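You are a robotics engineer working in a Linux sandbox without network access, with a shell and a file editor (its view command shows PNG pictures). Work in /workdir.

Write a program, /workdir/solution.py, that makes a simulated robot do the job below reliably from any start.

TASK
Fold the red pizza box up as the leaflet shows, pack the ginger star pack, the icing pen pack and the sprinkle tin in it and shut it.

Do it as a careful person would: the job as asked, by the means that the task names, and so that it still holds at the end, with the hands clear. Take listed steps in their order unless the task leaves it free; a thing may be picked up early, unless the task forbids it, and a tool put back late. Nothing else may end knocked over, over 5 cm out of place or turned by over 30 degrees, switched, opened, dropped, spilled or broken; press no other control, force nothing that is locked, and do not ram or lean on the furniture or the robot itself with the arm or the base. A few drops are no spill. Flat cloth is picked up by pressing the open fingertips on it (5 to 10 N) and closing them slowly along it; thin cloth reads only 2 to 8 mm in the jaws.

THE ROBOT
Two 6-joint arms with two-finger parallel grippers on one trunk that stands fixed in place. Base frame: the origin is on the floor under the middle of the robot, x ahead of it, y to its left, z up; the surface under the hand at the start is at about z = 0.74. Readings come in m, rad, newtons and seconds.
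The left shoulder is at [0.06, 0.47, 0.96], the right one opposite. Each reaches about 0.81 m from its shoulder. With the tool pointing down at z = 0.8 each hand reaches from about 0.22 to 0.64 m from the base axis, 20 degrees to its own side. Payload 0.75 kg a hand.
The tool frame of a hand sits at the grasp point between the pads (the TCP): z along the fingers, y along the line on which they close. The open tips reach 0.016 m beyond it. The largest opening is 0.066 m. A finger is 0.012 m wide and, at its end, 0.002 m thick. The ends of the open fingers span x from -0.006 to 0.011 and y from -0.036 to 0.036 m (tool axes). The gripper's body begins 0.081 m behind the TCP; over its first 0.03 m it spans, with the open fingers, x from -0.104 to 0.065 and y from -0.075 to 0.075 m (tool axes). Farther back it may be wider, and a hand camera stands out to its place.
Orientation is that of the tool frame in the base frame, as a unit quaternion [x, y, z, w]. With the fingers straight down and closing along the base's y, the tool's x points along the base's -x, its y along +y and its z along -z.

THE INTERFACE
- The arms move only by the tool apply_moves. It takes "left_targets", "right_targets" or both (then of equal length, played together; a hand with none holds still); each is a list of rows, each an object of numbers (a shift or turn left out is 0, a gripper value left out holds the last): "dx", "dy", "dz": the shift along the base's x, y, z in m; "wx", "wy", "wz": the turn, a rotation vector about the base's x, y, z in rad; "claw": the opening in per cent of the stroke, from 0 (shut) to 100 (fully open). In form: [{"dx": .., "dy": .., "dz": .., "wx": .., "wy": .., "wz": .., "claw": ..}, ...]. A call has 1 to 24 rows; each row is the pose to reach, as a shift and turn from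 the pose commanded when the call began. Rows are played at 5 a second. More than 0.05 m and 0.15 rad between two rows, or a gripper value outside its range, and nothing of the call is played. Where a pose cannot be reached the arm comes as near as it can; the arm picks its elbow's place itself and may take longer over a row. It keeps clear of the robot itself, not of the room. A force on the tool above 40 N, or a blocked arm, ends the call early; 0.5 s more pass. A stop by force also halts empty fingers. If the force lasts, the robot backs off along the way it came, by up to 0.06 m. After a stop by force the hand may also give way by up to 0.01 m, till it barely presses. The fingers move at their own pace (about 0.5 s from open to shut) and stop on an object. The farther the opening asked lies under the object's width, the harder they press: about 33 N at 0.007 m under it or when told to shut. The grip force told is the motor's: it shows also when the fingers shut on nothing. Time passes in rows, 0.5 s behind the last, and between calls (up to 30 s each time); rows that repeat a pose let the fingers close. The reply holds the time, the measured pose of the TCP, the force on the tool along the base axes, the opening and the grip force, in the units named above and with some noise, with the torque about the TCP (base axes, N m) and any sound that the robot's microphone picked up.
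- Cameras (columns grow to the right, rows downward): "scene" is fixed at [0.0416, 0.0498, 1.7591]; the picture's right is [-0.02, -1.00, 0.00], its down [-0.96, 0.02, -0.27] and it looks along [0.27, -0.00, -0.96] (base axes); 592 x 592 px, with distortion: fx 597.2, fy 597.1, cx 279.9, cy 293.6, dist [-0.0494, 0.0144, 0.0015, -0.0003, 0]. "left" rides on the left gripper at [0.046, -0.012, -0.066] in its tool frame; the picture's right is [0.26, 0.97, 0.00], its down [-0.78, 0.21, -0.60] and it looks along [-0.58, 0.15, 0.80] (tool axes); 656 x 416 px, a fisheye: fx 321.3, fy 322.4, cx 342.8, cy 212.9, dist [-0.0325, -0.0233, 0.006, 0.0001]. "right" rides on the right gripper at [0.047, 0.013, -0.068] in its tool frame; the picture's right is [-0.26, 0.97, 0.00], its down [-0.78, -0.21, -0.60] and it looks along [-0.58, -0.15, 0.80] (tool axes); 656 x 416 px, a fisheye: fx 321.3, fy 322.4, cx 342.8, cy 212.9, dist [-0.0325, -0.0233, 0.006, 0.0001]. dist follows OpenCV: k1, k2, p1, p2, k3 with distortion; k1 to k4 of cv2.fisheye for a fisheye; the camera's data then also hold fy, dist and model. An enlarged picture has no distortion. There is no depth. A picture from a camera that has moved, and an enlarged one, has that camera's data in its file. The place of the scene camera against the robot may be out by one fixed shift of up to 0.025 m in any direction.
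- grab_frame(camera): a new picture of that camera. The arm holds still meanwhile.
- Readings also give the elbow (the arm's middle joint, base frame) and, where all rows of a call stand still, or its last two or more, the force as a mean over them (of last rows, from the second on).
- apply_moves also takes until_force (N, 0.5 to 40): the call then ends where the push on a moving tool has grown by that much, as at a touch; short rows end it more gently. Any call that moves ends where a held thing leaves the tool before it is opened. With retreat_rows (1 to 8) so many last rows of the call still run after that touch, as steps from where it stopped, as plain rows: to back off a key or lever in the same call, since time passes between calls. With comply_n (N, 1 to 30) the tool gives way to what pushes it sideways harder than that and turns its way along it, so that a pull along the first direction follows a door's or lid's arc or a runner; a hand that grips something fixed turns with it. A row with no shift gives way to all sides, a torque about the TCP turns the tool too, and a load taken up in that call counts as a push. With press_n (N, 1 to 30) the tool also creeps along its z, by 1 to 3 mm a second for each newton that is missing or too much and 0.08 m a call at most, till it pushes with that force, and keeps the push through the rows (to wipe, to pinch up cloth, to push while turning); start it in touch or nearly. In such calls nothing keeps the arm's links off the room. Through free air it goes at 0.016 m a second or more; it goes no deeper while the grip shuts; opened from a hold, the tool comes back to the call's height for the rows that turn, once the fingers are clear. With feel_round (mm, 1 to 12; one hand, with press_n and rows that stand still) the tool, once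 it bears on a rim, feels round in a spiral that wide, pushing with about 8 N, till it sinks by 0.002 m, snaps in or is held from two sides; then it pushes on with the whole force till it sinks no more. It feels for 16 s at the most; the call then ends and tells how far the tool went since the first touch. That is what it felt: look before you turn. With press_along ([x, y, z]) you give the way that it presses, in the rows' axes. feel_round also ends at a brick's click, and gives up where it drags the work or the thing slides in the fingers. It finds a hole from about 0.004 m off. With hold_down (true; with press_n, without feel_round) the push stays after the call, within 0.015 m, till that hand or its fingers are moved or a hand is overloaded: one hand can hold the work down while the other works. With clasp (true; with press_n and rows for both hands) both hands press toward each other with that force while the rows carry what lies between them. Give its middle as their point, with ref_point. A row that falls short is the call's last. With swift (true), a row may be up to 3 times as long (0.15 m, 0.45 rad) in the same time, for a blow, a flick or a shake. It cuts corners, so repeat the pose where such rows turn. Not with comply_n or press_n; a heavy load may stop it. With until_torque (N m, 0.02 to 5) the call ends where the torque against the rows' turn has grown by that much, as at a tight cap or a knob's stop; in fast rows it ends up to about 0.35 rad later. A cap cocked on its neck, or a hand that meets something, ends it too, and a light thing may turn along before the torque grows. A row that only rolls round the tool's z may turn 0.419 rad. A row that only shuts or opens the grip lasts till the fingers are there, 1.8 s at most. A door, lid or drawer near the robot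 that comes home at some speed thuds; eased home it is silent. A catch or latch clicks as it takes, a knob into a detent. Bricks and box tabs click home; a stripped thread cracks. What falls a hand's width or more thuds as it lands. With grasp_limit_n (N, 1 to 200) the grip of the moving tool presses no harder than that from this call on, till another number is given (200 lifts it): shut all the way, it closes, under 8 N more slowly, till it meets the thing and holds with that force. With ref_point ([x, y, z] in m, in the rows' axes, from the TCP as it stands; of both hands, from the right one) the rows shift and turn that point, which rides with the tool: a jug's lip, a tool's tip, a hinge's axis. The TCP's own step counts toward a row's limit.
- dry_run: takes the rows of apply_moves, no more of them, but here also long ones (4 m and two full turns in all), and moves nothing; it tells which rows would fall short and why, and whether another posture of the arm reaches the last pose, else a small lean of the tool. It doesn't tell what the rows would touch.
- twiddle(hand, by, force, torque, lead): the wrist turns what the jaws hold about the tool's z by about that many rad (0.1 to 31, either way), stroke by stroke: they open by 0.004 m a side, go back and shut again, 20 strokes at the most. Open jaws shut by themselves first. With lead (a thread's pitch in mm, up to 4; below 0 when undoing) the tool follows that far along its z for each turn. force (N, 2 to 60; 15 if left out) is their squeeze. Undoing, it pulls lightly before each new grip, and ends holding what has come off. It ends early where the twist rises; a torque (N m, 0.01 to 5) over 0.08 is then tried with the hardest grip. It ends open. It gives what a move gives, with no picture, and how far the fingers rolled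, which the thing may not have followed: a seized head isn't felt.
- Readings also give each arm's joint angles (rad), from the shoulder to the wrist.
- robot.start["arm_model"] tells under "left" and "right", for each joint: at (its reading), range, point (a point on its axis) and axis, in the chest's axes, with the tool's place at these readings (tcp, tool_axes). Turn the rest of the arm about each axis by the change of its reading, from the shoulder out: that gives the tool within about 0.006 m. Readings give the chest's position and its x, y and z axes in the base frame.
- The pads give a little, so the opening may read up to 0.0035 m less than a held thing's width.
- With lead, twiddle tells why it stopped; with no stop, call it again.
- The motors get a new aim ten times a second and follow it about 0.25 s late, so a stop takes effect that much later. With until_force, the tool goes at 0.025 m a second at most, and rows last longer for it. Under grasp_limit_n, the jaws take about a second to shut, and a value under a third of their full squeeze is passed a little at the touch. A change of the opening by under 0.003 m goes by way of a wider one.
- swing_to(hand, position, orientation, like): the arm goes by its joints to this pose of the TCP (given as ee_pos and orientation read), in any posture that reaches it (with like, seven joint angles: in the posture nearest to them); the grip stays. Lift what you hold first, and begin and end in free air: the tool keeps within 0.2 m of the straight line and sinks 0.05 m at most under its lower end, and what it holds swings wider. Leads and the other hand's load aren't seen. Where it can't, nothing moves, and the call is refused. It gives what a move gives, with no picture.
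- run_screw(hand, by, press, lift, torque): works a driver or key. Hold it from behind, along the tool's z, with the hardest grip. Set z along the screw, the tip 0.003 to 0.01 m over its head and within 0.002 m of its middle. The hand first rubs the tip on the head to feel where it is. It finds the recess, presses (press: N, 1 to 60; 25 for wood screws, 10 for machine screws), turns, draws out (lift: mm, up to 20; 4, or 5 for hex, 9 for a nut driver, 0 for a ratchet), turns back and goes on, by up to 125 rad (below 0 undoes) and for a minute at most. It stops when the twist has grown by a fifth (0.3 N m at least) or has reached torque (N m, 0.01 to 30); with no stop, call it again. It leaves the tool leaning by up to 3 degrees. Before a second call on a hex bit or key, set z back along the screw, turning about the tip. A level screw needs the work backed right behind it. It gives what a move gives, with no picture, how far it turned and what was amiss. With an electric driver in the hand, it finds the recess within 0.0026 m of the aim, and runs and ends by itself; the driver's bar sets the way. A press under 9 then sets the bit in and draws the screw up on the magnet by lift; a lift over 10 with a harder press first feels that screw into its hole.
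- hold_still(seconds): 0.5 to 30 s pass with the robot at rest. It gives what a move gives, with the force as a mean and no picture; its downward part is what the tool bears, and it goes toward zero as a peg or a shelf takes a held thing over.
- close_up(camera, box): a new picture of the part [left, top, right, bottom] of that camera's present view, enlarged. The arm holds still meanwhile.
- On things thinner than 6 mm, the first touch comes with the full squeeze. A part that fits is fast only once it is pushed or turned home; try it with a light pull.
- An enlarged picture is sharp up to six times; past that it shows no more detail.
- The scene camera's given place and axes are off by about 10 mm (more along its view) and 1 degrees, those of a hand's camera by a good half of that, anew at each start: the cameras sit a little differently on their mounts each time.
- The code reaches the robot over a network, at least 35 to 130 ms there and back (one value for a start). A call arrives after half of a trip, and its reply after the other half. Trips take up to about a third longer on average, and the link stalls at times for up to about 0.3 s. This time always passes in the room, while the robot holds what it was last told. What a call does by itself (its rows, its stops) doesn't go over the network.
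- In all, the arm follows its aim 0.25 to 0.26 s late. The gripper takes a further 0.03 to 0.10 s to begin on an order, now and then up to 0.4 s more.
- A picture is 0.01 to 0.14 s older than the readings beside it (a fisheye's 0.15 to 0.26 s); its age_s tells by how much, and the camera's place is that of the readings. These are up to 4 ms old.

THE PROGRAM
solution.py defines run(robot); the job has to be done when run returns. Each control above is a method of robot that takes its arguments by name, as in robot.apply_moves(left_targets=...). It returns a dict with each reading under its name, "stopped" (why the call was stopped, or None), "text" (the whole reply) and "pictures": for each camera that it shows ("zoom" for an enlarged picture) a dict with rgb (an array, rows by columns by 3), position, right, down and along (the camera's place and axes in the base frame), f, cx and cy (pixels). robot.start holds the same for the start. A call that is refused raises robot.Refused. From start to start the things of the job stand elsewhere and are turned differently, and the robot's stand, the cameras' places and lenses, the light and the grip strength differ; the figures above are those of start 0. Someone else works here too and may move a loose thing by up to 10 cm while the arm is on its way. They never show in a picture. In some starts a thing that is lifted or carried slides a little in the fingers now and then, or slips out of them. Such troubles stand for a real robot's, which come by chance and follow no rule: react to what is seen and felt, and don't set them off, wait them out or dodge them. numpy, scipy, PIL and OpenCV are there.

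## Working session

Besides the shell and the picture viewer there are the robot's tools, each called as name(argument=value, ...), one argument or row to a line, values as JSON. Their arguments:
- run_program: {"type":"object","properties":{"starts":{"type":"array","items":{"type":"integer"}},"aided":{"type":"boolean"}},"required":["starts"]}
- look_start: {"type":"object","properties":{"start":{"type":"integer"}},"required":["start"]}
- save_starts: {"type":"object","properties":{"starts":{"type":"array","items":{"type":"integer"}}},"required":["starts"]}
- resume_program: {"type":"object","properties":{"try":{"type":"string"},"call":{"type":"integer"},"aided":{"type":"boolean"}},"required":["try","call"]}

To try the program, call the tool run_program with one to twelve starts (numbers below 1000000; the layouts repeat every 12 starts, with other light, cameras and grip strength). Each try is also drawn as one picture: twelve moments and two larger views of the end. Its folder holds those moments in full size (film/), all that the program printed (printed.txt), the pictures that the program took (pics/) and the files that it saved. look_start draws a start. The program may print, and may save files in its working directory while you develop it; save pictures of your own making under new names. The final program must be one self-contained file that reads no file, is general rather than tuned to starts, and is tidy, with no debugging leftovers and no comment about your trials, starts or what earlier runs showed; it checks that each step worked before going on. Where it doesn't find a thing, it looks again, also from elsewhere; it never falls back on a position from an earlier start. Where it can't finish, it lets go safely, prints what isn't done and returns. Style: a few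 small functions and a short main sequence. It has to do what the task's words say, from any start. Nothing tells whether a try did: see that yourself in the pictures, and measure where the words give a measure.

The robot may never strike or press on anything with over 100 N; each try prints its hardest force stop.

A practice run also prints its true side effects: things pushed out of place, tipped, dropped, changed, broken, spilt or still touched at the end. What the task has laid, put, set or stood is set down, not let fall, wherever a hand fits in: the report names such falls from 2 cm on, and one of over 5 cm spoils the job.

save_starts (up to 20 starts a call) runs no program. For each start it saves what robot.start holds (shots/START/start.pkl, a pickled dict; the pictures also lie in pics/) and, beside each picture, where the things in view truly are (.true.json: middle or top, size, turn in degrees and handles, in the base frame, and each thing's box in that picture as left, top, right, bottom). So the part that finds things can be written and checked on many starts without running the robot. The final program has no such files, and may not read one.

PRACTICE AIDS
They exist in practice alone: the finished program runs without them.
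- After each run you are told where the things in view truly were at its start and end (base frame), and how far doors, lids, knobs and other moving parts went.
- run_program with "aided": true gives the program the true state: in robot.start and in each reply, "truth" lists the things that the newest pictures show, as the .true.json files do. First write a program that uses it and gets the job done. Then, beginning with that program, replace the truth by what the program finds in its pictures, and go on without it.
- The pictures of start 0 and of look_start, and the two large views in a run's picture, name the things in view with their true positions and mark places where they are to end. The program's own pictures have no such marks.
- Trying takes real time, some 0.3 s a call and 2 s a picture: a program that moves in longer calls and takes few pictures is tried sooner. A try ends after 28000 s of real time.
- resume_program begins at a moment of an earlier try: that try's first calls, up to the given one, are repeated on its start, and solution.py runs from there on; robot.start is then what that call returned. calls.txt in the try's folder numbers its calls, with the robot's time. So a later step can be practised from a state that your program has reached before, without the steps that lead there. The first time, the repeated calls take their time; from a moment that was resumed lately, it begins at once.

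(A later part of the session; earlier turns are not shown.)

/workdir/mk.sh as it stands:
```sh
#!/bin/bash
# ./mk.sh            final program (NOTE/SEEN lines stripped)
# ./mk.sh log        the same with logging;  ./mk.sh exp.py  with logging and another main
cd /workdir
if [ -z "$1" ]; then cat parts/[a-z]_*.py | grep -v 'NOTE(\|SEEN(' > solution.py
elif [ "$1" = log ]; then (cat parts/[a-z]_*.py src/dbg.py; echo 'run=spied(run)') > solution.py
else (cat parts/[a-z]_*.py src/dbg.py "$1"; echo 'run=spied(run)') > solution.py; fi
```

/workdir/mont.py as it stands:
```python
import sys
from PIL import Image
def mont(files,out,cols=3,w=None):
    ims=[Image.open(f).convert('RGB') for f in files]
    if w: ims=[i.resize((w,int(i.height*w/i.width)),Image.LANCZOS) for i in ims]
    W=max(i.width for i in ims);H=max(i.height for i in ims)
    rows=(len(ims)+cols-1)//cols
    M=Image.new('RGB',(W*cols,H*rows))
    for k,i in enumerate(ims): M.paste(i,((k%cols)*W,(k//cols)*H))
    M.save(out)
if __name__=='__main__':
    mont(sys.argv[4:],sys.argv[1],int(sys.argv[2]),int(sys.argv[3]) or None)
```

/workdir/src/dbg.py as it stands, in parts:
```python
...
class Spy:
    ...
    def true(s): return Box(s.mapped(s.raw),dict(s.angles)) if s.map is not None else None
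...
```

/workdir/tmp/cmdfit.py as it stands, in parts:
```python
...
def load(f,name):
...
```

```bash
cd /workdir; cat parts/g_pair.py parts/h_place.py
```

```text
# ---------------------------------------------------------------- folding with two hands

ABOVE_WALLS = TABLE + 0.085
FINGER = np.array([mm(x, y, -h) for h in range(0, 60, 3) for x in (-4.8 - 0.35 * h, 4.8 + 0.21 * h)
                   for y in (0.09 * h, 1.5 + 0.41 * h)])


def swept(aims):
    return np.vstack([aim.hull(LATTICE) for aim in aims])


def hold_down(arm, points, avoid):
    """Press the box down at one of the points, keeping clear of the points to avoid."""
    options = ((arm, [Aim(point, tool, 0)]) for point in points for tool in arm.stances(point, (0, 15, 30, 45)))
    aim, = choose(options, avoid)[1]
    aim = aim.shifted(EZ * 0.0048 * abs(aim.tool[2, 0]))
    arm.travel(aim.shifted(EZ * 0.008), ABOVE_WALLS, 0.002)
    pressed = replace(aim, push=-EZ * 15)
    arm.move(aim, pressed) and arm.move(replace(pressed, rows=3), press=15, hold_down=True)


def let_go(arm):
    arm.move(arm.aim.shifted(EZ * 0.01, push=EZ * 0, rows=2), arm.aim.shifted(EZ * 0.05, push=EZ * 0, rows=1))


def touch(box, name, angle, place, tool, finger=0, gap=0.0, force=0, **more):
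    """One fingertip, or both shut, against the outside of a side or an ear that is folded to this angle."""
    spin, shift = box.bent({name: angle}).frames()[name]
    flesh = np.vstack([FINGER * vec(1, f, 1) for f in (1, -1) if f != -finger]) @ tool.T @ spin
    depth = flesh[np.abs(place[0] + flesh[:, 0]) < 0.134, 2].max() + CARD / 2
    return Aim(shift + spin @ (place - EZ * depth), tool, gap, finger, force * spin[:, 2], **more)


def side_strokes(arm, box, name, target):
    """The ways to push a raised side over and down: the arm, the aims there and the aims back."""
    s, rest = name[1], box.angles[name]
    angles = np.linspace(rest - 14, target, 8)
    for y in (25, 0, -45):
        for tool in arm.stances(box.at(81 * s, y), (0, 15)):
            aims = [touch(box, name, angle, mm(126 * s, y, 0), tool, force=force, rows=3)
                    for angle, force in zip(angles, np.interp(angles, (rest, 130, 160), (0, 6, 11)))]
            yield arm, aims, [replace(aim, push=aim.push / 2, rows=2) for aim, angle in zip(aims, angles) if angle > 92][::-1]


def ear_strokes(arm, box, name, target):
    """The ways to turn an ear in. The outer finger pushes it low down, so that the side stays up; then the
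    inner finger takes over and squeezes it toward the side."""
    _, s, e = name
    first = box.angles.get(name, 0) - 14
    box = box.bent({("side", s): max(box.angles["side", s], 84)})
    for lean in (15, 25, 35):
        for outer in (1, -1):
            tool = axes(box.way(0, -e * np.tan(np.radians(lean)), -1), box.way(outer * s, 0))
            aims = [touch(box, name, angle, mm(x * s, 125 * e, 0), tool, outer, 0.036, rows=2)
                    for angle, x in zip(np.linspace(first, 115, 10), np.linspace(95, 101, 10))]
            aims.append(replace(aims[-1], gap=0, rows=4))
            aims.append(touch(box, name, 85, mm(101 * s, 125 * e, 0), tool, outer, rows=3))
            for angle in np.linspace(85, target, 9):
                aim = touch(box, name, angle, mm(101 * s, 125 * e, 0), tool, -outer, rows=2)
                spare = np.interp(angle, (105, 130), (0.018, 0))
                aims.append(replace(aim, gap=min(0.083 + spare - (aim.point - box.at(0, 0)) @ box.way(s, 0), JAWS)))
            aims[12].rows = 6
            yield arm, aims, aims[-1:12:-1] + [aims[12].shifted(box.way(0, 0.008 * e))]


def stroke(box, strokes):
    """Make the most comfortable of the strokes while the other hand holds the box."""
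    arm, there, back = choose(strokes)
    holds = [box.at(0, y, 3) for y in ((60, 115, 170) if arm.side < 0 else (-60, -110, -200))]
    hold_down(arm.other, holds, np.vstack([box.rims(), swept(there[::2])]))
    if arm.travel(there[0], ABOVE_WALLS, 0.002):
        if arm.move(*there[1:], there[-1]) and there[-1].push.any() and arm.insist(there[-1], 26):
            arm.move(replace(arm.aim, rows=48))
        NOTE("swept")
        arm.move(*back)
    let_go(arm)
    let_go(arm.other)


def press_side(arms, box, name):
    stroke(box, side_strokes(arms[0], box, name, 150))


def turn_ear(arms, box, name):
    stroke(box, ear_strokes(arms[name[2] > 0], box, name, 164))


class Chain:
    """A row of panels that one hand moves while the other holds the floor. Points in the row's middle plane
    are complex numbers: outward from its first crease, and up."""

    def __init__(self, box, names, finger):
        panel = PANELS[names[0]]
        self.box, self.names, self.finger = box, names, finger
        self.lengths = vec(*(np.ptp(PANELS[name].corners[:, 1]) for name in names))
        self.origin = box.at(0, panel.pivot[1] * 1000, CARD * 500)
        self.out, self.angles = box.way(*np.cross(EZ, panel.axis)), vec(*(box.angles.get(name, 0) for name in names))

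    def face(self, angles, short=0.0):
        """The point on the outside of the last panel, this far short of its end."""
        ways = np.exp(1j * np.radians(np.cumsum(angles)))
        return ways @ self.lengths[:len(ways)] - ways[-1] * (short + 0.5j * CARD)

    def aim(self, point, lean, gap=JAWS, outer=False, **more):
        """The inner or the outer fingertip at this point, with the fingers pointing inward by the lean."""
        cos, sin = np.cos(np.radians(lean)), np.sin(np.radians(lean))
        tool = axes(-sin * self.out - cos * EZ, self.finger * (sin * EZ - cos * self.out))
        return Aim(self.origin + self.out * point.real + EZ * point.imag, tool, gap,
                   -self.finger if outer else self.finger, **more)

    def scoop(self, angles, lean=45):
        """The outer finger under the end of the row."""
        tip = self.face(angles) - 0.018 * np.exp(1j * np.radians(max(sum(angles), 85 - lean)))
        return self.aim(complex(tip.real, max(tip.imag, 0.005)), lean, outer=True)

    def raising(self, upright, folded):
        """The aims that scoop the row up to the first set of angles and push it on to the second."""
        start = self.scoop(self.angles)
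        angles = np.vstack([np.linspace(self.angles, upright, 22), np.linspace(upright, folded, 9)])
        before = self.aim(self.face(self.angles).real + 0.009 + 1j * (start.point - self.origin)[2], 30, outer=True)
        return [before, replace(start, rows=5)] + [self.scoop(a) for a in angles]

    def span(self, inner, outer, **more):
        """The inner and the outer fingertip at these points."""
        return self.aim(inner, -np.degrees(np.angle(outer - inner)), abs(outer - inner), **more)

    def hand_over(self, tip):
        """The inner fingertip takes the outer one's place, and that goes over the corner and behind the first panel."""
        behind = complex(0.002, 0.043)
        gap, lean = min(abs(behind - tip) + 0.012, JAWS), -np.degrees(np.angle(behind - tip))
        return [self.aim(tip, 45, 0, outer=True, rows=6), self.aim(tip, lean - 32, 0, rows=5),
                self.aim(tip, lean - 32, gap, rows=8), self.aim(tip, lean, gap, rows=6), self.span(tip, behind, rows=3)]

    def space(self, *poses):
        return np.vstack([self.box.bent(dict(zip(self.names, angles))).rims() for angles in poses])


FRONT, LID = ("front", "top", "inner"), ("back", "lid")
# Stages of the roll: the top's and the inner wall's angle, the fingertip's mm from the wall's end, its force.
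CREASE = [(50, 9, 20, 6), (51, 9, 28, 8), (55, 9, 35, 11), (66, 11, 35, 14), (78, 12, 35, 17), *[(94, 13, 35, 19)] * 7,
          (70, 5, 35, 8), (45, 5, 35, 0), (45, 5, 20, 0)]
ROLL = [(55, 8, 20, 7), (70, 11, 20, 8), (82, 13, 20, 8), (92, 14, 20, 8), (92, 24, 19, 7), (92, 36, 19, 6),
        (90, 48, 18, 6), (90, 62, 17, 4), (90, 76, 17, 3), (90, 90, 17, 1)]


def rolling(chain, stages):
    """The aims that fold the top and the inner wall down, with the outer finger behind the front wall."""
    aims = []
    for top, inner, short, force in stages:
        tip, push = chain.face([91, top, inner], short / 1000), -EZ * force - chain.out * (2 if force else 7)
        aims.append(chain.span(tip, complex(0.001, min(0.043, tip.imag)), squeeze=0.002, rows=3, push=push))
    return aims


def front_path(chain):
    """The aims that raise the front wall, get the outer finger behind it and roll the inner wall over the ears.
    The narrow top is creased first, by a push close to it."""
    if chain.angles[1:].sum() > 70:
        angles = np.linspace(chain.angles[0] - 18, 91, 6)
        return [chain.aim(chain.face([angle], 0.01), 45, outer=True, rows=3) for angle in angles] + rolling(chain, ROLL)
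    hooked = np.maximum([91, 48, 10], chain.angles)
    aims = chain.raising(np.maximum([91, 7, 6], chain.angles), hooked) + chain.hand_over(chain.face(hooked, 0.02))
    return aims[:-14] + [replace(aim, push=-chain.out * 3 - EZ * 4) for aim in aims[-14:]] + rolling(chain, CREASE + ROLL)


def squeeze_home(arm, chain, aim):
    """Squeeze the two walls together, rocking the hand till the tabs have got past the floor.
    Then slide the fingers down, which draws the tabs into their slots."""
    def rocking(squeeze, push):
        return [Aim(aim.tip(), turn(np.cross(EZ, chain.out), lean) @ aim.tool, aim.gap, 0, -EZ * push, squeeze, 4)
                for lean in (0, 12, -12, 0)]

    going = arm.move(replace(aim, squeeze=0.009, rows=4))
    NOTE("squeezed")
    for _ in range(3):
        if going and 0.0135 < arm.gap() < 0.026:
            going = arm.move(*rocking(0.009, 0))
            NOTE("rocked")
    for push in 14, 24:
        if going and arm.gap() < 0.0135 and not arm.clicks:
            going = arm.move(*rocking(0.005, push))
            NOTE("slid")


def roll_front(arms, box):
    """Roll the front wall over the ears. If it lies flat, the box is tilted so that a finger gets under it."""
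    flat = Chain(box, FRONT, 1).face([box.angles.get(name, 0) for name in FRONT]).imag < 0.008
    chains = [Chain(box.bent(dict(zip(FRONT, (6, 3, 3)))) if flat else box, FRONT, finger) for finger in (1, -1)]
    arm, _, chain = choose((arms[1], front_path(chain)[::3], chain) for chain in chains)
    aims = front_path(chain)
    going = arm.travel(aims[0], ABOVE_WALLS + 0.04 * (not flat))
    if flat:
        carry_box([arm.other], box, box.pose, lambda: arm.move(aims[1]))
    avoid = np.vstack([swept(aims[-43::3]), chain.space((90, 0, 0), (90, 45, 0), (90, 90, 0))])
    hold_down(arm.other, [box.at(0, y, 3) for y in (-20, -45)], avoid)
    for part in (aims[1:-25], aims[-25:-22], aims[-22:-20], aims[-20:-13], aims[-13:-10], aims[-10:-6], aims[-6:-3], aims[-3:]) if len(aims) > 30 else (aims[1:-6], aims[-6:]):
        going = going and arm.move(*part)
        NOTE("front")
    if going:
        squeeze_home(arm, chain, aims[-1])
    arm.move(Aim(arm.now().point, arm.aim.tool, min(max(arm.gap() + 0.006, 0.02), JAWS), push=arm.aim.push / 2, rows=3))
    NOTE("opened")
    let_go(arm)
    let_go(arm.other)


def seat_tabs(arms, box):
    """Press on the rolled wall's top, so that its tabs go into the slots."""
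    tools = [axes(box.way(0, -lean, -1), box.way(s, 0)) for lean in (0, 0.3) for s in (1, -1)]
    arm, (aim,) = choose((arms[1], [Aim(box.at(0, 82, 56), tool, 0.05)]) for tool in tools)
    if arm.travel(aim.shifted(EZ * 0.012), ABOVE_WALLS, 0.002):
        arm.move(aim, replace(aim, push=-EZ * 22, rows=5), replace(aim, push=-EZ * 22, rows=30))
        NOTE("pressed")
    let_go(arm)


def lid_lift(box, finger, lean):
    """The aims that raise the flat lid by its flap."""
    states = np.linspace((box.angles.get("back", 0), box.angles["flap"]), (56, box.angles["flap"] - 14), 16)
    frames = [box.bent({"back": back, "flap": flap}).frames()["flap"] for back, flap in states]
    return [Aim(shift + spin @ mm(0, -327, 0), axes(spin @ vec(lean, 1, 0), finger * spin[:, 2]), CARD, squeeze=0.003)
            for spin, shift in frames]


def lid_push(chain):
    """The aims that bring the lid over, till one finger holds it ajar and the other backs the back wall."""
    ajar = np.maximum([91, 50], chain.angles)
    slide = [chain.aim(chain.face(ajar, short), 45, outer=True, push=-EZ * 2, rows=4) for short in (0.06, 0.121)]
    if chain.angles.sum() > 100:
        there = [chain.aim(chain.face(chain.angles, 0.06) + 0.02 + 0.02j, 45, outer=True)]
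    else:
        there = chain.raising([92, chain.angles[1]], ajar)
    return there + slide + [replace(aim, push=-EZ * 4 - chain.out * 3) for aim in chain.hand_over(chain.face(ajar, 0.121))]


def lid_tuck(box, finger):
    """The aims that take the lid's front corner between the fingers, steer the flap in and press the lid shut."""
    chain, flap = Chain(box, LID + ("flap",), finger), box.angles["flap"]
    states = [(52, flap - 25, 0.04), (52, flap, 0.04), (55, 112, 0.04), (62, 112, 0.026), (68, 110, 0.026),
              (73, 107, 0.026), (81, 101, 0.026)]
    aims = [chain.aim(chain.face([90, lid, flap], 0.022), -45, gap, rows=3) for lid, flap, gap in states]
    return aims + [chain.aim(chain.face([90, 81], 0.018), 0, 0.026, True, rows=9),
                   chain.aim(chain.face([90, 90], 0.018), 0, 0.026, True, push=-EZ * 8, rows=6)]


def hold_front(arms, box):
    """Hold the box by its front wall, clear of the lid's way. Returns the lid's chain and its aims."""
    chains = [Chain(box, LID, finger) for finger in (1, -1)]
    chain = choose((arms[0], lid_push(chain)[::2], chain) for chain in chains)[2]
    aims = lid_push(chain)
    hold_down(arms[1], [box.at(0, 83, 56)], np.vstack([swept(aims[-12::2]), chain.space((90, 30), (90, 45), (90, 55))]))
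    return chain, aims


def lift_lid(arms, box):
    """Bend the lid up by its flap, so that it stays clear of the table."""
    hold_front(arms, box)
    arm, aims = choose((arms[0], lid_lift(box, finger, lean)) for lean in (0, 0.25, 0.5) for finger in (1, -1))
    if arm.travel(replace(aims[0], gap=0.03, squeeze=0), ABOVE_WALLS) and arm.move(replace(aims[0], rows=4), *aims):
        NOTE("lifted")
        arm.move(replace(aims[-1], rows=24), *aims[:6:-1])
    arm.move(replace(arm.aim, gap=0.03, squeeze=0, rows=3))
    let_go(arm)
    let_go(arm.other)


def close_lid(arms, box):
    """One hand brings the lid over, the other tucks its flap in and holds it shut while its creases settle."""
    (arm, holder), (chain, aims) = arms, hold_front(arms, box)
    going = arm.travel(aims[0], TABLE + 0.07 + chain.face(chain.angles).imag, 0.003) and arm.move(*aims[1:])
    NOTE("ajar")
    holder.move(holder.aim.shifted(EZ * 0.004, push=EZ * 0, rows=2), holder.aim.shifted(box.way(0, 0.07, 0.03), push=EZ * 0))
    aims = choose(((holder, lid_tuck(box, finger)) for finger in (1, -1)), swept([arm.aim]))[1]
    if going and holder.travel(aims[0].shifted(box.way(0, 0.04, 0)), 0, 0.01):
        holder.settle(aims[0])
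        holder.move(*aims[1:-2])
        NOTE("tucked")
        holder.move(*aims[-2:])
        NOTE("shut")
    arm.move(*(arm.aim.shifted(box.way(0, -back, up), push=EZ * 0) for back, up in ((0.02, 0.02), (0.08, 0.1))))
    holder.move(replace(holder.aim, rows=100 if going else 1))
    holder.move(holder.aim.shifted(EZ * 0.02, push=EZ * 0, rows=8))
    let_go(holder)


# ---------------------------------------------------------------- moving the box

def drag(arms, points, way, avoid):
    """Press the fingertips down at one of the points and slide what is under them."""
    arm, (start, end) = choose(((arm, [Aim(point, tool, 0), Aim(point + way, tool, 0)]) for point in points
                                for arm in arms for tool in arm.stances(point, (0, 15, 30, 45))), avoid)
    if arm.travel(start.shifted(EZ * 0.008), ABOVE_WALLS, 0.004) and arm.move(start, replace(start, push=-EZ * 15)):
        arm.move(replace(end, push=unit(way) * 6 - EZ * 15, rows=int(np.linalg.norm(way) / 0.012) + 3), press=15)
    let_go(arm)


def drag_box(arms, box, goal):
    drag(arms, [box.at(0, y, 3) for y in (-40, 0, 40, -200, 160)], 1.08 * vec(*(goal - box.pose)[:2], 0), box.rims())


def carry_box(arms, box, goal, meanwhile=None):
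    """Take the box by a raised side and slide it to the goal (x, y, yaw); tilt it there if something
    is to be done meanwhile."""
    def grips(s, y, lean, finger, steps):
        return [Aim(moved.at(81.5 * s, y, 34), axes(moved.way(0, lean, -1), moved.way(finger, 0)), CARD, squeeze=0.003)
                for moved in map(Box, np.linspace(box.pose, goal, steps))]

    ways = [(s, y, lean, finger) for lean in (0, 0.3, -0.3) for y in (0, -40, 40) for s in (1, -1) for finger in (1, -1)
            if box.angles.get(("side", s), 0) > 70]
    arm, _, way = choose((arm, grips(*way, 3), way) for way in ways for arm in arms)
    aims = grips(*way, int(np.abs((goal - box.pose) / vec(0.012, 0.012, 0.04)).max()) + 3)
    if arm.travel(replace(aims[0], gap=0.06, squeeze=0), ABOVE_WALLS, 0.002) and arm.move(replace(aims[0], rows=5), *aims):
        if meanwhile:
            arm.move(aims[-1].shifted(EZ * 0.036, rows=5))
            meanwhile()
            arm.move(replace(aims[-1], rows=5))
    arm.move(replace(arm.aim, gap=0.05, squeeze=0, rows=4))
    let_go(arm)
```

```bash
cd /workdir; cat parts/i_things.py parts/j_bench.py parts/z_run.py src/dbg.py
```

```text
# ---------------------------------------------------------------- the things to pack

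RAYS = np.stack([np.cos(np.radians(np.arange(0, 360, 10))), np.sin(np.radians(np.arange(0, 360, 10)))])


@dataclass
class Thing:
    """A pack or a round tin: its size, its colours in various lights (HSV ranges of top and side), its row in the box (mm)
    and where it was seen last (x, y, yaw)."""
    name: str
    size: np.ndarray
    paints: list
    row: float
    pose: np.ndarray = None

    def round(self):
        return self.size[0] == self.size[1]

    def corners(self, pose, foot=TABLE):
        plan = RAYS.T if self.round() else CORNERS[::2, :2] * 2 - 1
        plan = plan * self.size[:2] / 2 @ rotation(EZ * pose[2])[:2, :2].T + pose[:2]
        return np.vstack([np.c_[plan, np.full(len(plan), z)] for z in (foot, foot + self.size[2])])

    def match(self, view, masks, blob, foot):
        """How far (in metres) the outline that fits the blob best usually misses it, and the pose of that outline."""
        camera, reach, seen = view.camera(), blob @ RAYS, (blob @ RAYS).max(0) + 0.7
        free = sample(cv2.erode(view.arm.mask, np.ones((5, 5)), borderValue=0), blob[reach.argmax(0)]) > 0.99
        grid = GROUND.reshape(-1, 3)[::3] + EZ * self.size[2] / 2
        offs = np.linalg.norm(view.project(grid, camera) - blob.mean(0), axis=1)
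        middle = grid[offs.argmin()]

        def misses(pose):
            lower, upper = np.split(view.project(self.corners(pose, foot), camera) @ RAYS, 2)
            return (np.clip(seen, upper.max(0), np.maximum(lower, upper).max(0)) - seen)[free]

        if free.sum() < 24 or offs.min() > 20:
            return 1, None
        pose = min((vec(*middle[:2], yaw) for yaw in np.radians(np.arange(0, 180, 10))), key=lambda p: np.std(misses(p)))
        for noise in (8, 3, 1.5):
            pose = fit(misses, pose, pose, vec(0.02, 0.02, 0.2), noise)
        outline = view.project(self.corners(pose, foot), camera).astype(np.int32)
        whole, top = (cv2.fillConvexPoly(0 * view.arm.mask, cv2.convexHull(part), 1) * view.arm.mask
                      for part in (outline, np.split(outline, 2)[1]))
        if top[masks[0]].sum() <= 0.4 * top.sum() or whole[masks[-1]].sum() <= 0.02 * whole.sum():
            return 1, None
        return np.percentile(np.abs(misses(pose)), 70) * np.linalg.norm(middle - camera[0]) / view.focal[0], pose

    def spot(self, view, foot=TABLE):
        """Look for the thing in the view. Returns how far its outline is missed; a rough match is kept as a hint."""
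        hsv = cv2.cvtColor(cv2.GaussianBlur(view.rgb, (0, 0), 0.7), cv2.COLOR_RGB2HSV)
        painted = [[cv2.inRange(hsv, *shade) * view.arm.mask > 250 for shade in paint] for paint in self.paints]
        found = [self.match(view, masks, blob, foot) for masks in painted for blob in blobs(np.any(masks, 0))]
        miss, pose = min(found, key=lambda f: f[0], default=(1, None))
        if miss < self.size[0] / 10:
            self.pose = pose
        return miss


def blobs(mask):
    """The outlines of the largest patches."""
    closed = cv2.morphologyEx(mask.astype(np.uint8), cv2.MORPH_CLOSE, np.ones((7, 7)))
    contours = cv2.findContours(closed, cv2.RETR_EXTERNAL, cv2.CHAIN_APPROX_NONE)[0]
    return [c[:, 0] for c in sorted(contours, key=cv2.contourArea)[:-9:-1] if cv2.contourArea(c) > 200]


def things():
    green = [[((40, least, 30), (92, 255, 255))] for least in (35, 70)]
    blue = [[((98, least, 30), (135, 255, 255))] for least in (45, 80, 120)]
    white_and_orange = [[((0, 0, 120), (180, most, 255)), ((13, 160, 30), (28, 255, 255))] for most in (15, 30, 50, 80)]
    return [Thing("ginger star pack", mm(115, 52, 26), green, 40), Thing("icing pen pack", mm(110, 38, 20), blue, -5.5),
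            Thing("sprinkle tin", mm(46, 46, 26), white_and_orange, -56)]


def looks(arm, target, distance):
    """The aims from which the camera sees the target, from all round."""
    outs = [(slant, turn(EZ, heading) @ EX) for headings in ((180, 0), (90, 270)) for slant in (0.45, 0.8, 1.2) for heading in headings]
    aims = [arm.gaze(target + distance * unit(slant * out + EZ), target, np.cross(out, EZ)) for slant, out in outs]
    return [aim for aim in aims if arm.comfort(aim) > 0.3]


def find(arm, box, thing):
    """Look for the thing till it is seen well from near by, where it was expected."""
    places, fails = [(0.45, 0.28), box.pose[:2], (0.62, 0.25), (0.3, 0.35), (0.5, 0.05), (0.5, 0.5), (0.3, 0.15)], 0
    far = cycle(product((0, 5, 10), places))
    for _ in range(30):
        near = thing.pose is not None and fails < 4
        choice, place = (fails, thing.pose[:2]) if near else next(far)
        target = vec(*place, TABLE + 0.015)
        aims = looks(arm, target, 0.2 if near else 0.32)
        if aims:
            arm.travel(aims[choice % len(aims)], ABOVE_WALLS, 0.01)
        miss = thing.spot(arm.look(), box.ground(target))
        NOTE(("saw", 1000 * miss))
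        if near and miss < 0.003 and np.linalg.norm(thing.pose[:2] - place) < 0.03:
            return
        fails = fails + 1 if near or miss > thing.size[0] / 10 else 0
    raise Failed(f"the {thing.name} was not found")


def grips(arm, box, thing):
    """The ways to take the thing across its width, carry it level and set it down in the box: the arm and its aims.
    A pack is set down behind its row, where the fingers have room."""
    width, height = thing.size[1], thing.size[2] - 0.014
    take = vec(*thing.pose[:2], box.ground(thing.pose) + height)
    put = box.at(0, thing.row - (0 if thing.round() else 20), 1000 * (CARD + height))
    way = [take] + [vec(*point[:2], ABOVE_WALLS + 0.005) for point in np.linspace(take, put, 7)] + [put]
    lasts = box.pose[2] + np.pi * (vec(0, 1) - thing.round() / 2)
    firsts = thing.pose[2] + vec(0, np.pi)
    if thing.round():
        firsts = lasts if box.ground(thing.pose) > TABLE else np.arange(8) * np.pi / 4
    for lean, first, last in product((0, 0.25, -0.25, 0.5, -0.5), firsts, lasts):
        yaws = first + ((last - first + np.pi) % (2 * np.pi) - np.pi) * np.clip(np.arange(-1, 8) / 6, 0, 1)
        yield arm, [Aim(point, rotation(EZ * yaw) @ axes(vec(lean, 0, -1), EY), width, squeeze=0.006)
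                    for point, yaw in zip(way, yaws)]


def transfer(arm, box, thing, aims):
    """Pick the thing up, carry it over the wall and set it down on the box's floor."""
    def loose(aim, room):
        return replace(aim, gap=min(aim.gap + room, JAWS), squeeze=0, push=EZ * 0, rows=4)

    def holds():
        return arm.grip() > 6 and abs(arm.gap() - take.gap) < 0.006

    take, *way, put = aims
    ready = loose(take, 0.008 if box.ground(thing.pose) > TABLE else 0.02)
    if arm.travel(ready.shifted(EZ * 0.025), ABOVE_WALLS, 0.002) and arm.settle(ready, 0.002):
        arm.move(replace(take, rows=5))
        NOTE("gripped")
    if holds() and arm.move(*way) and holds() and arm.settle(way[-1], 0.002) and arm.settle(put.shifted(EZ * 0.035)):
        NOTE("carried")
        arm.move(put.shifted(EZ * 0.004, rows=6), replace(put, push=-EZ * 4, rows=4))
        thing.pose = vec(*put.point[:2], box.pose[2])
        NOTE("set")
    elif holds() and arm.aim.point[2] > take.point[2] + 0.01:
        back = [replace(arm.aim, point=vec(*arm.aim.point[:2], way[0].point[2])), way[0], replace(take, rows=8)]
        arm.move(*(replace(aim, gap=take.gap, squeeze=take.squeeze) for aim in back))
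        NOTE("back")
    arm.move(loose(replace(arm.aim, gap=take.gap), 0.005))
    let_go(arm)


def nudge(arm, box, thing):
    """Push a pack forward into its row with the edges of both fingers."""
    x, y = box.plan(thing.corners(thing.pose)).T

    def stroke_with(tool):
        flesh = FINGER @ tool.T
        lead = 1000 * np.max(flesh[flesh[:, 2] < 0.012] @ box.way(0, 1))
        return [Aim(box.at(np.clip(x.mean(), -10, 10), edge - lead, 1000 * (CARD + thing.size[2]) - 12), tool, 0.05, rows=rows)
                for edge, rows in ((y.min() - 5, 1), (thing.row - 500 * thing.size[1], 12))]

    tools = [axes(box.way(0, -lean, -1), box.way(s, 0)) for lean in (0, 0.2) for s in (1, -1)]
    start, end = choose((arm, stroke_with(tool)) for tool in tools)[1]
    if arm.travel(start.shifted(EZ * 0.02), ABOVE_WALLS, 0.002) and arm.move(replace(start, rows=4), end):
        arm.settle(replace(end, rows=1), 0.002)
        thing.pose = vec(*box.at(x.mean(), thing.row)[:2], box.pose[2])
        NOTE("set")
    arm.move(arm.aim.shifted(box.way(0, -0.012), rows=2))
    let_go(arm)


def pull_in(arm, box, thing):
    """Slide a thing that is too far out to be taken toward the shoulder."""
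    top = vec(*thing.pose[:2], TABLE + thing.size[2])
    way = 0.07 * unit((arm.shoulder - top) * vec(1, 1, 0))
    drag([arm], [top], way, box.rims())
    thing.pose = thing.pose + way


# ---------------------------------------------------------------- the job

SIDES, WINGS = [("side", -1), ("side", 1)], [("wing", 1), ("wing", -1)]
EARS = [("ear", s, e) for e in (-1, 1) for s in (1, -1)]
SIDE_STATIONS, PRESS_STATION = [vec(0.39, -0.14, 0), vec(0.412, -0.14, 0)], vec(0.405, -0.125, 0)
FRONT_STATION, LID_STATION = vec(0.395, -0.04, 0), vec(0.4, 0.06, 0)


class Bench:
    """The two arms, right and left, and the box as it was seen last."""

    def __init__(self, robot):
        self.arms = right, left = Arm(robot, "right"), Arm(robot, "left")
        right.other, left.other, self.box = left, right, None

    def prepare(self):
        """Find the flat box and calibrate both arms on it."""
        right, left = self.arms
        left.park()
        self.box, views = survey(right)
        calibrate(right, self.box, views, 0.006)
        right.park()
        calibrate(left, self.box, survey(left)[1], 1e-5)
        self.watch()

    def angle(self, *names):
        return sum(self.box.angles.get(name, 0) for name in names)

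    def watch(self, *loose):
        """Look at the box with both hands' cameras, from other places too if need be. The loose creases may be at any angle."""
        found = []
        for shift in (0, 0, 0), (-50, 0, 50), (40, 0, 30):
            for arm in sorted(self.arms, key=lambda arm: np.linalg.norm(arm.aim.point - self.box.at(0, 0))):
                aim = outlook(arm, self.box, shift)
                if not (arm.watching and np.linalg.norm(arm.aim.point - aim.point) < 0.035) and arm.comfort(aim) > 0:
                    arm.travel(aim, np.max(self.box.rims()[:, 2] + 0.03, initial=ABOVE_WALLS), 0.05)
                arm.watching = True
            views = [arm.look() for arm in self.arms]
            for off in [(0, 0, 0)] if not found else product((-0.05, 0.05), (-0.06, 0.06), (-0.15, 0.15)):
                found.append(fit_box(views, search_box(views, Box(self.box.pose + off, self.box.angles), loose)))
            box, share = max(found, key=lambda f: f[1])
            SEEN(self, views, loose, box, share)
            if share > 0.62:
                break
        if share < 0.4:
            raise Failed("the box is not to be seen where and as it should be")
        self.box = box

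    def bring(self, station, slack=0.025):
        """Move the box to where the hands work best, unless it is near there. While flat it is not turned."""
        for _ in range(4):
            walled, yaw = max(map(self.angle, SIDES)) > 70, self.box.pose[2]
            goal = station + (0 if walled else vec(max(-0.1 * np.sin(yaw), 0), 0, yaw))
            if max(np.linalg.norm(self.box.at(0, y) - Box(goal).at(0, y)) for y in (0, -200)) < slack:
                return
            (carry_box if walled else drag_box)(self.arms, self.box, goal)
            self.box.pose = goal
            self.watch()

    def fold(self, name, stroke, station, wanted, least, tries):
        """Repeat a stroke till the crease stays at the wanted angle."""
        before = -90
        for _ in range(tries):
            if self.angle(name) >= wanted:
                break
            self.bring(station, 0.028 if self.angle(name) > before + 2 else 0.012)
            before = self.angle(name)
            stroke(self.arms, self.box, name)
            self.watch(name)
        if self.angle(name) < least:
            raise Failed(f"the {name if isinstance(name, str) else name[0]} stays at {self.angle(name):.0f} degrees")


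def fold_sides(bench):
    for name, station in zip(SIDES, SIDE_STATIONS):
        bench.box.angles.update({("ear", name[1], e): 0 for e in (1, -1)})
        bench.fold(name, raise_flap, station, 76, 60, 14)
    for name in SIDES:
        bench.fold(name, press_side, PRESS_STATION, 87.5, 78, 2)


def fold_ears(bench):
    for name in EARS:
        bench.fold(name, turn_ear, FRONT_STATION, 80, 72, 4)


def fold_front(bench):
    """Roll the front wall till it stays upright, and press it till its tabs have clicked."""
    for _ in range(6):
        bench.bring(FRONT_STATION, 0.015)
        roll_front(bench.arms, bench.box)
        bench.watch(*FRONT)
        if bench.angle("front") > 80:
            seat_tabs(bench.arms, bench.box)
            bench.watch(*FRONT)
        if bench.angle("front") > 80:
            bench.box.angles.update(top=88, inner=92)
            if any(arm.clicks for arm in bench.arms):
                return
    if bench.angle("front") <= 80:
        raise Failed("the front wall does not lock")


def fold_lid_flaps(bench):
    for name in WINGS:
        bench.fold(name, raise_flap, LID_STATION, 82, 76, 14)
    bench.fold("flap", raise_flap, LID_STATION, 68, 58, 14)


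def pack(bench, thing):
    """Move the thing till it is seen lying in its row."""
    arm = bench.arms[1]
    for attempt in range(10):
        bench.watch()
        bench.bring(LID_STATION, 0.015)
        box = bench.box
        find(arm, box, thing)
        x, y = box.plan(thing.corners(thing.pose)).T
        NOTE(("lies", *np.round([x.min(), x.max(), y.min(), y.max()])))
        behind, ahead = vec(thing.row - y.min(), y.max() - thing.row) - 500 * thing.size[1]
        if np.abs(x).max() < 74 and max(behind, ahead) < 5 + attempt / 3:
            return
        options = list(grips(arm, box, thing))
        if np.abs(x).max() < 74 and ahead < 5 and y.min() > -52 and not thing.round():
            nudge(arm, box, thing)
        elif any(arm.comfort(aims[0], aims[1]) > 0.15 for _, aims in options):
            transfer(arm, box, thing, choose(options, box.rims())[1])
        else:
            pull_in(arm, box, thing)
    raise Failed(f"the {thing.name} does not lie in the box")


def pack_things(bench):
    for thing in things():
        pack(bench, thing)


def shut_lid(bench):
    for _ in range(7):
        bench.bring(LID_STATION)
        (lift_lid if bench.angle(*LID) < 7 else close_lid)(bench.arms, bench.box)
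        bench.watch(*LID)
        if bench.angle("back") > 84 and bench.angle(*LID) > 176:
            return
    raise Failed("the lid does not stay shut")


def run(robot):
    bench = Bench(robot)
    steps = [(Bench.prepare, "finding the box"), (fold_sides, "the sides"), (fold_ears, "the ears"),
             (fold_front, "the front wall"), (fold_lid_flaps, "the lid's wings and flap"),
             (pack_things, "packing"), (shut_lid, "shutting the lid")]
    try:
        while steps:
            steps[0][0](bench)
            steps.pop(0)
        print("The box is folded, packed and shut.")
    except Failed as reason:
        print(f"Stopped, because {reason}. Not done: {', '.join(name for _, name in steps)}.")
    for arm in bench.arms:
        arm.move(replace(arm.aim, gap=min(arm.gap() + 0.01, JAWS), squeeze=0, push=EZ * 0, rows=3))
        arm.park(TABLE + 0.2)

import pickle,time,os,traceback
np.set_printoptions(precision=4,suppress=True,linewidth=200)
LOG=open('log.txt','w'); T0=time.time()
def log(*a,**k): print(*a,file=LOG,flush=True,**k)
SHORT={'left side':('side',1),'right side':('side',-1),'left front ear':('ear',1,1),'right front ear':('ear',-1,1),'left back ear':('ear',1,-1),'right back ear':('ear',-1,-1),'front wall':'front','wall top':'top','inner wall':'inner','back wall':'back','lid':'lid','lid flap':'flap','left lid wing':('wing',1),'right lid wing':('wing',-1)}
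def nm(k): return k if isinstance(k,str) else k[0]+''.join('+-'[v<0] for v in k[1:])
def fmt(ang,m=.7): return ' '.join(f'{nm(k)}={v:.0f}' for k,v in ang.items() if abs(v)>=m)
def draw(view,box,reach=3):
    e=Edges(view,box,reach); im=view.rgb.copy(); fr=box.frames()
    for n,p in PANELS.items():
        for q in view.project(p.rim@fr[n][0].T+fr[n][1]): cv2.circle(im,tuple(int(round(a)) for a in np.clip(q,-9,999)),0,(0,0,255),-1)
    for q in e.found: cv2.circle(im,tuple(int(round(a)) for a in q),1,(0,255,0),-1)
    return im[...,::-1]
class Spy:
    """Passes calls on, keeps the truth (when aided) and logs stops and sounds."""
    def __init__(s,robot):
        global G; G=s
        s.robot,s.start,s.Refused=robot,robot.start,robot.Refused; s.T={}; s.angles={}; s.raw=None; s.map=None; s.t=0; s.said={}; s.last='right'; s.pics=0; s.records=[]; s.bench=None; s.take(robot.start)
    def take(s,r):
        T={t['name'].replace('red pizza box ',''):t for t in r.get('truth') or []}; s.T.update(T); s.t=r.get('time_s',s.t)
        s.angles.update({SHORT[n]:t['now'] for n,t in T.items() if n in SHORT})
        if 'red pizza box' in T:
            b=T['red pizza box']; yaw=(np.radians(b['yaw']+180)+np.pi)%(2*np.pi)-np.pi
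            if 'front wall' in T and 'back wall' in T:
                v=np.array(T['front wall']['pivot'])-T['back wall']['pivot']; yaw=(yaw+2*np.arctan2(-v[0],v[1]))/3
            s.raw=vec(*b['centre'][:2],yaw)
        if r.get('stopped') and 'left the tool' not in r['stopped']: log(' <STOP',r['stopped'][11:75]+'>',end='')
        for k in r:
            if 'reach' in k: log(' <REACH',k[:5],str(r[k])[:70]+'>',end='')
        if r.get('heard'): log(' <HEARD',str(r['heard'])+'>',end='')
        return r
    def __getattr__(s,name):
        def call(**k):
            if name=='apply_moves': s.last='left' if 'left_targets' in k else 'right'
            s.pics+=name=='grab_frame'
            try: return s.take(getattr(s.robot,name)(**k))
            except s.Refused as e: log(' <REFUSED',str(e)[:90]+'>',end=''); raise
        return call
    def mapped(s,p):
        a,b=s.map; dy=a[2]-b[2]; return np.r_[a[:2]+rotation(EZ*dy)[:2,:2]@(p[:2]-b[:2]),p[2]+dy]
    def true(s): return Box(s.mapped(s.raw),dict(s.angles)) if s.map is not None else None
    def changed(s,keep=()):
        c={k:v for k,v in s.angles.items() if abs(v-s.said.get(k,0))>2.5 or k in keep}; s.said.update(c); return fmt(c,0)
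def NOTE(tag,flap=None):
    if flap: return log(' %s%.0f w%.0f G%.0f,'%(tag[0] if isinstance(tag,str) else 'o',G.angles.get(flap.name,0),flap.arm.gap()*1e3,flap.arm.grip()),end='')
    if isinstance(tag,tuple):
        if tag[0]=='slip' or tag[0]=='c' and tag[1]>=.8: return
        return log(' [%s]'%' '.join('%.3g'%v if isinstance(v,float) else str(v) for v in tag),end='')
    arm=G.bench.arms[G.last=='left']; b=G.true() or G.bench.box; n=arm.now(); R=rotation(EZ*b.pose[2])*1e3
    log('\n     %s %s | %s %s e%s w%.0f G%.0f F%s'%(tag,G.changed(),arm.name[0],((n.point-b.at(0,0))@R).round().astype(int),((n.point-arm.aim.tip())@R).round().astype(int),arm.gap()*1e3,arm.grip(),np.round(arm.reading[arm.name+'_ft_force']).astype(int)),end='')
    if tag in('gripped','carried','set'): log(' ',true_thing(G.thing),end='')
def true_thing(th):
    t=G.T.get(th.name)
    if not t or G.map is None: return ''
    return 'true %s z%.0f yaw%.0f tilt%s'%(Box(G.raw).plan(vec(*t['centre'])).round(),(t['centre'][2]-TABLE)*1e3,(t['yaw']-np.degrees(G.raw[2])+90)%180-90,t.get('tilt'))
def record(views,**k):
    G.records.append(dict(views=[(v.arm.name,v.q,v.number) for v in views],true=G.true() and (G.true().pose,G.true().angles),T={n:G.T.get(n) for n in('ginger star pack','icing pen pack','sprinkle tin')},raw=G.raw,**k))
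    pickle.dump(dict(records=G.records,map=G.map,start=dict(G.start,pictures={c:{**p,'rgb':None} for c,p in G.start['pictures'].items()}),arms={a.name:(a.error,a.mask.astype(bool)) for a in G.bench.arms}),open('records.pkl','wb'))
def SEEN(bench,views,loose,box,share):
    if G.map is None and G.raw is not None: G.map=(bench.box.pose.copy(),G.raw.copy()); [log((a.error*1e3).round().astype(int)) for a in bench.arms]
    t=G.true(); record(views,before=(bench.box.pose,dict(bench.box.angles)),loose=loose,box=(box.pose,dict(box.angles)),share=share)
    log(' => #%d t%.0f q%.2f %.0f %.0f %.0f'%(len(G.records)-1,G.t,share,*box.pose[:2]*1e3,np.degrees(box.pose[2])),fmt({k:box.angles[k] for k in loose},0),end='')
    if t:
        d=(box.pose-t.pose)*vec(1e3,1e3,57.3); log(' | T',G.changed(loose),'| err',d.round().astype(int) if np.abs(d/vec(2,2,1)).max()>1 else '',fmt({k:box.angles.get(k,0)-v for k,v in t.angles.items()},3.5),end='')
    log()
_look=Arm.look
def _l(self): v=_look(self); v.number=G.pics; return v
Arm.look=_l
_spot=Thing.spot
def _s(self,view,foot=TABLE):
    miss=_spot(self,view,foot); ok=miss<.003
    if 'G' in globals() and G.bench:
        G.thing=self; record([view],thing=self.name,foot=foot,pose=self.pose,ok=ok); t=G.T.get(self.name); log(' #%d'%(len(G.records)-1),end='')
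        if ok and t and G.map is not None: d=self.pose-G.mapped(vec(*t['centre'][:2],np.radians(t['yaw']))); log(' err(%.0f %.0f %.0f)'%(*d[:2]*1e3,0 if self.round() else (np.degrees(d[2])+90)%180-90),end='')
    return miss
Thing.spot=_s
def announce(name):
    f=globals()[name]
    def w(*a,**k):
        log(('\n' if name in('transfer','pull_in','pack','nudge') else '')+name,*[nm(x) for x in a[1:] if isinstance(x,(str,tuple))],end='')
        if name=='pack': log('',a[1].name,end='')
        try: return f(*a,**k)
        except Exception as e: log('\nEXC',repr(e) if isinstance(e,Failed) else traceback.format_exc()[-700:]); raise
    globals()[name]=w
for n in 'raise_flap press_side turn_ear roll_front seat_tabs lift_lid close_lid drag_box carry_box transfer nudge pull_in pack'.split(): announce(n)
_init=Bench.__init__
def _i(self,robot): _init(self,robot); G.bench=self
Bench.__init__=_i
def spied(main):
    def run(robot):
        log('began',time.strftime('%H:%M:%S'))
        try: main(Spy(robot))
        except Exception: log(traceback.format_exc()[-900:])
        log('\nEND t%.0f real%.0f'%(G.t,time.time()-T0),fmt(G.angles),*[true_thing(t) for t in things()])
    return run
```

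```bash
cd /workdir; ./mk.sh log; time python3 tmp/dry.py 1 2>&1 | tail -30; nproc
```

```text
     carried  | l [  0 -26  44] e[0 0 0] w38 G20 F[ 0  0 -1]  
     set  | l [  0 -26   9] e[0 0 0] w38 G20 F[ 0  0 -1]   => #33 t1354 q0.90 400 60 0 
 [saw 1] [lies -55 55 -44 -6]
nudge
     set  | l [  0 -34  11] e[0 0 0] w50 G0 F[ 0  0 -1]   => #34 t1399 q0.90 400 60 0 
 [saw 1] [lies -55 55 -24 13]
pack sprinkle tin => #35 t1413 q0.90 400 60 0 
 [saw 1] [saw 1] [lies -109 -63 171 217]
transfer
     gripped  | l [-86 194  12] e[0 0 0] w46 G20 F[ 0  0 -1]  
     carried  | l [  0 -56  50] e[0 0 0] w46 G20 F[ 0  0 -1]  
     set  | l [  0 -56  15] e[0 0 0] w46 G20 F[ 0  0 -1]   => #36 t1456 q0.90 400 60 0 
 [saw 1] [lies -23 23 -79 -33]lift_lid [c 0.6]
     lifted  | r [   0 -193  201] e[0 0 0] w3 G10 F[0 0 0] => #37 t1525 q0.90 400 60 0 back=14 lid=4
close_lid
     ajar  | r [  0 -71  63] e[0 0 0] w51 G0 F[0 0 0]
     tucked  | l [ 0 66 67] e[0 0 0] w26 G0 F[ 0  0 -1]
     shut  | l [ 0 72 56] e[0 0 0] w26 G0 F[ 0  0 -1] => #38 t1625 q0.90 400 60 0 back=60 lid=30
close_lid
     ajar  | r [  0 -71  63] e[0 0 0] w51 G0 F[0 0 0]
     tucked  | l [ 0 66 67] e[0 0 0] w26 G0 F[ 0  0 -1]
     shut  | l [ 0 72 56] e[0 0 0] w26 G0 F[ 0  0 -1] => #39 t1729 q0.90 400 60 0 back=85 lid=55
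close_lid
     ajar  | r [  0 -70  62] e[0 0 0] w51 G0 F[0 0 0]
     tucked  | l [ 0 66 67] e[0 0 0] w26 G0 F[ 0  0 -1]
     shut  | l [ 0 72 56] e[0 0 0] w26 G0 F[ 0  0 -1] => #40 t1820 q0.90 400 60 0 back=90 lid=90
The box is folded, packed and shut.

END t1838 real25    
723 calls 1838.2999999999965
2
real	0m27.167s
user	0m20.472s
sys	0m0.303s
```

```bash
cd /workdir; ls shots; ls shots/8 shots/8/pics; python3 - <<'E'
import json,glob
for s in (8,20,32,44,0,4,6,7):
    for f in glob.glob(f'shots/{s}/pics/*scene.true.json'):
        T=json.load(open(f))
        T=T if isinstance(T,list) else T.get('things',T)
        print(s)
        for t in T:
            if 'red pizza box ' in t['name']: continue
            print('  ',t['name'],t.get('centre') or t.get('top'),t.get('size'),t.get('yaw'))
E
cat tmp/dry.py
```

```text
0
1
10
11
12
13
2
20
24
3
32
4
44
5
6
7
8
9
shots/8:
pics
start.pkl

shots/8/pics:
000_left.json
000_left.png
000_left.true.json
000_right.json
000_right.png
000_right.true.json
000_scene.json
000_scene.png
000_scene.true.json
8
   red pizza box [0.422, -0.311, 0.741] [0.163, 0.173, 0.003] 130.0
   ginger star pack [0.634, -0.083, 0.753] [0.115, 0.052, 0.026] 172.0
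   icing pen pack [0.435, -0.067, 0.75] [0.11, 0.038, 0.02] 125.0
   sprinkle tin [0.508, -0.017, 0.753] [0.046, 0.046, 0.026] 161.0
   leaflet [0.534, -0.526, 0.873] [0.42, 0.193, 0.265] -137.0
20
   red pizza box [0.422, -0.311, 0.741] [0.163, 0.173, 0.003] 130.0
   ginger star pack [0.634, -0.083, 0.753] [0.115, 0.052, 0.026] 172.0
   icing pen pack [0.435, -0.067, 0.75] [0.11, 0.038, 0.02] 125.0
   sprinkle tin [0.508, -0.017, 0.753] [0.046, 0.046, 0.026] 161.0
   leaflet [0.534, -0.526, 0.873] [0.42, 0.193, 0.265] -137.0
32
   red pizza box [0.422, -0.311, 0.741] [0.163, 0.173, 0.003] 130.0
   ginger star pack [0.634, -0.083, 0.753] [0.115, 0.052, 0.026] 172.0
   icing pen pack [0.435, -0.067, 0.75] [0.11, 0.038, 0.02] 125.0
   sprinkle tin [0.508, -0.017, 0.753] [0.046, 0.046, 0.026] 161.0
   leaflet [0.534, -0.526, 0.873] [0.42, 0.193, 0.265] -137.0
44
   red pizza box [0.422, -0.311, 0.741] [0.163, 0.173, 0.003] 130.0
   ginger star pack [0.634, -0.083, 0.753] [0.115, 0.052, 0.026] 172.0
   icing pen pack [0.435, -0.067, 0.75] [0.11, 0.038, 0.02] 125.0
   sprinkle tin [0.508, -0.017, 0.753] [0.046, 0.046, 0.026] 161.0
   leaflet [0.534, -0.526, 0.873] [0.42, 0.193, 0.265] -137.0
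0
   red pizza box [0.315, -0.044, 0.741] [0.163, 0.173, 0.003] -179.0
   ginger star pack [0.548, 0.277, 0.753] [0.115, 0.052, 0.026] -11.0
   icing pen pack [0.316, 0.277, 0.75] [0.11, 0.038, 0.02] -98.0
   sprinkle tin [0.231, 0.228, 0.753] [0.046, 0.046, 0.026] -39.0
4
   red pizza box [0.502, -0.028, 0.741] [0.163, 0.173, 0.003] -179.0
   ginger star pack [0.563, 0.31, 0.753] [0.115, 0.052, 0.026] -33.0
   icing pen pack [0.384, 0.37, 0.75] [0.11, 0.038, 0.02] 95.0
   sprinkle tin [0.35, 0.214, 0.753] [0.046, 0.046, 0.026] -160.0
6
   red pizza box [0.462, -0.006, 0.741] [0.163, 0.173, 0.003] 158.0
   ginger star pack [0.604, 0.327, 0.753] [0.115, 0.052, 0.026] 57.0
   icing pen pack [0.462, 0.302, 0.75] [0.11, 0.038, 0.02] 149.0
   sprinkle tin [0.34, 0.28, 0.753] [0.046, 0.046, 0.026] 26.0
7
   red pizza box [0.446, -0.072, 0.741] [0.163, 0.173, 0.003] 169.0
   ginger star pack [0.693, 0.25, 0.753] [0.115, 0.052, 0.026] 75.0
   icing pen pack [0.541, 0.273, 0.75] [0.11, 0.038, 0.02] -53.0
   sprinkle tin [0.38, 0.269, 0.753] [0.046, 0.046, 0.026] -17.0
# offline smoke test: python3 tmp/dry.py [layout]  (ideal arm; fake box folds by script); needs ./mk.sh log
import pickle,numpy as np,os,sys,json,glob
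os.chdir('/workdir/tmp')
exec(open('/workdir/solution.py').read().replace("open('log.txt','w')","sys.stdout"))
N=int(sys.argv[1]); TT={}
for f in glob.glob(f'/workdir/shots/{N}/pics/*.true.json'):
    j=json.load(open(f)); TT.update({t['name']:t for t in (j['things'] if isinstance(j,dict) else j)})
class Fake:
    Refused=type("Refused",(Exception,),{})
    def __init__(s,n):
        s.start=pickle.load(open(f'/workdir/shots/{n}/start.pkl','rb')); s.start['truth']=[]; s.r=dict(s.start,stopped=None,text=''); s.n=0
    def apply_moves(s,left_targets=None,right_targets=None,**k):
        s.n+=1
        for nm_,rows in(('left',left_targets),('right',right_targets)):
            if not rows: continue
            assert len(rows)<=24; prev=np.zeros(6)
            for r in rows:
                v=np.array([r[k] for k in('dx','dy','dz','wx','wy','wz')]); assert np.linalg.norm((v-prev)[:3])<.05,(v,prev); assert np.linalg.norm(rotvec(rotation(v[3:])@rotation(prev[3:]).T))<.15; prev=v
            a=G.bench.arms[nm_=='left']; tcp,tool=forward(a.q)[:2]
            s.r=dict(s.r); s.r[nm_+'_ee_pos']=tcp+a.shoulder; s.r[nm_+'_orientation']=Rotation.from_matrix(tool).as_quat(); s.r[nm_+'_grip_width']=a.aim.gap; s.r[nm_+'_gripper_force']=a.aim.squeeze*3400; s.r['time_s']+=len(rows)*.2+.5
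            d=a.other.aim.distance(a.aim.hull(LATTICE))
            if d<.015: print(' <NEAR %.0f>'%(d*1e3),end='')
        return s.r
    def grab_frame(s,camera): return dict(pictures=s.start['pictures'],truth=[])
    def hold_still(s,seconds): return s.r
t=TT['red pizza box']; A={}
def survey(arm): arm.mask=np.ones((416,656),np.float32); return Box(vec(*t['centre'][:2],(np.radians(t['yaw']+180)+np.pi)%(2*np.pi)-np.pi)),[]
def fit_arm(*a): return 0
def record(*a,**k): G.records.append(0)
search_box=lambda views,box,loose: box.bent({**{k:0 for k in loose},**A})
fit_box=lambda views,box:(box,.9)
def after(name,fx):
    f=globals()[name]
    def w(*a,**k): r=f(*a,**k); fx(*a); return r
    globals()[name]=w
after('raise_flap',lambda a,b,n:A.update({n:min(A.get(n,0)+(20 if A.get(n,0)<30 else 45),83)})); after('press_side',lambda a,b,n:A.update({n:88})); after('turn_ear',lambda a,b,n:A.update({n:88}))
S=[(40,20,6),(52,56,35),(90,80,99)]; after('roll_front',lambda *a:A.update(zip(FRONT,S.pop(0)))); after('seat_tabs',lambda a,b:setattr(a[0],'clicks',2))
L=[(60,30),(85,55),(90,90)]; after('lift_lid',lambda *a:A.update(back=14,lid=4)); after('close_lid',lambda *a:A.update(zip(LID,L.pop(0))))
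_tr=transfer
def transfer(arm,box,thing,aims): _tr(arm,box,thing,aims)
def spot(self,view,foot=0):
    G.thing=self
    if self.pose is None: self.pose=vec(*TT[self.name]['centre'][:2],np.radians(TT[self.name]['yaw']))
    return 0.001
Thing.spot=spot
rb=Fake(N); run(rb); print(rb.n,'calls',rb.r['time_s'])
```

View /workdir/shots/8/pics/000_scene.png

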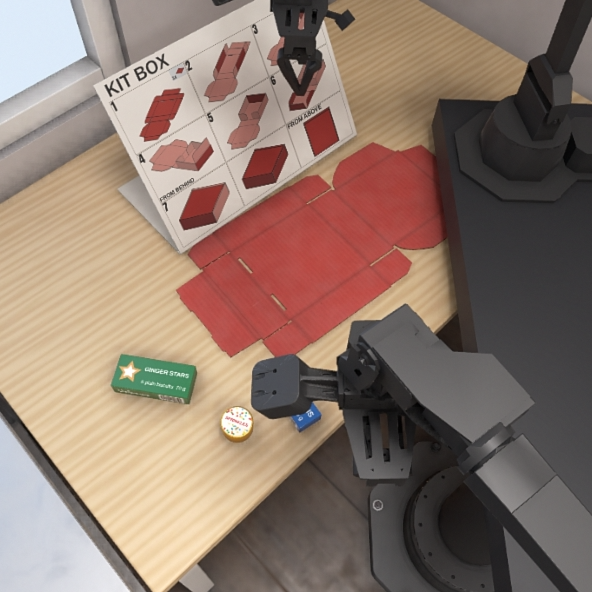

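```bash
cd /workdir; python3 mont.py tmp/m.png 4 400 shots/{0,1,2,3,4,5,6,7,9,10,11,20}/pics/000_scene.png
```

```text
(no output)
```

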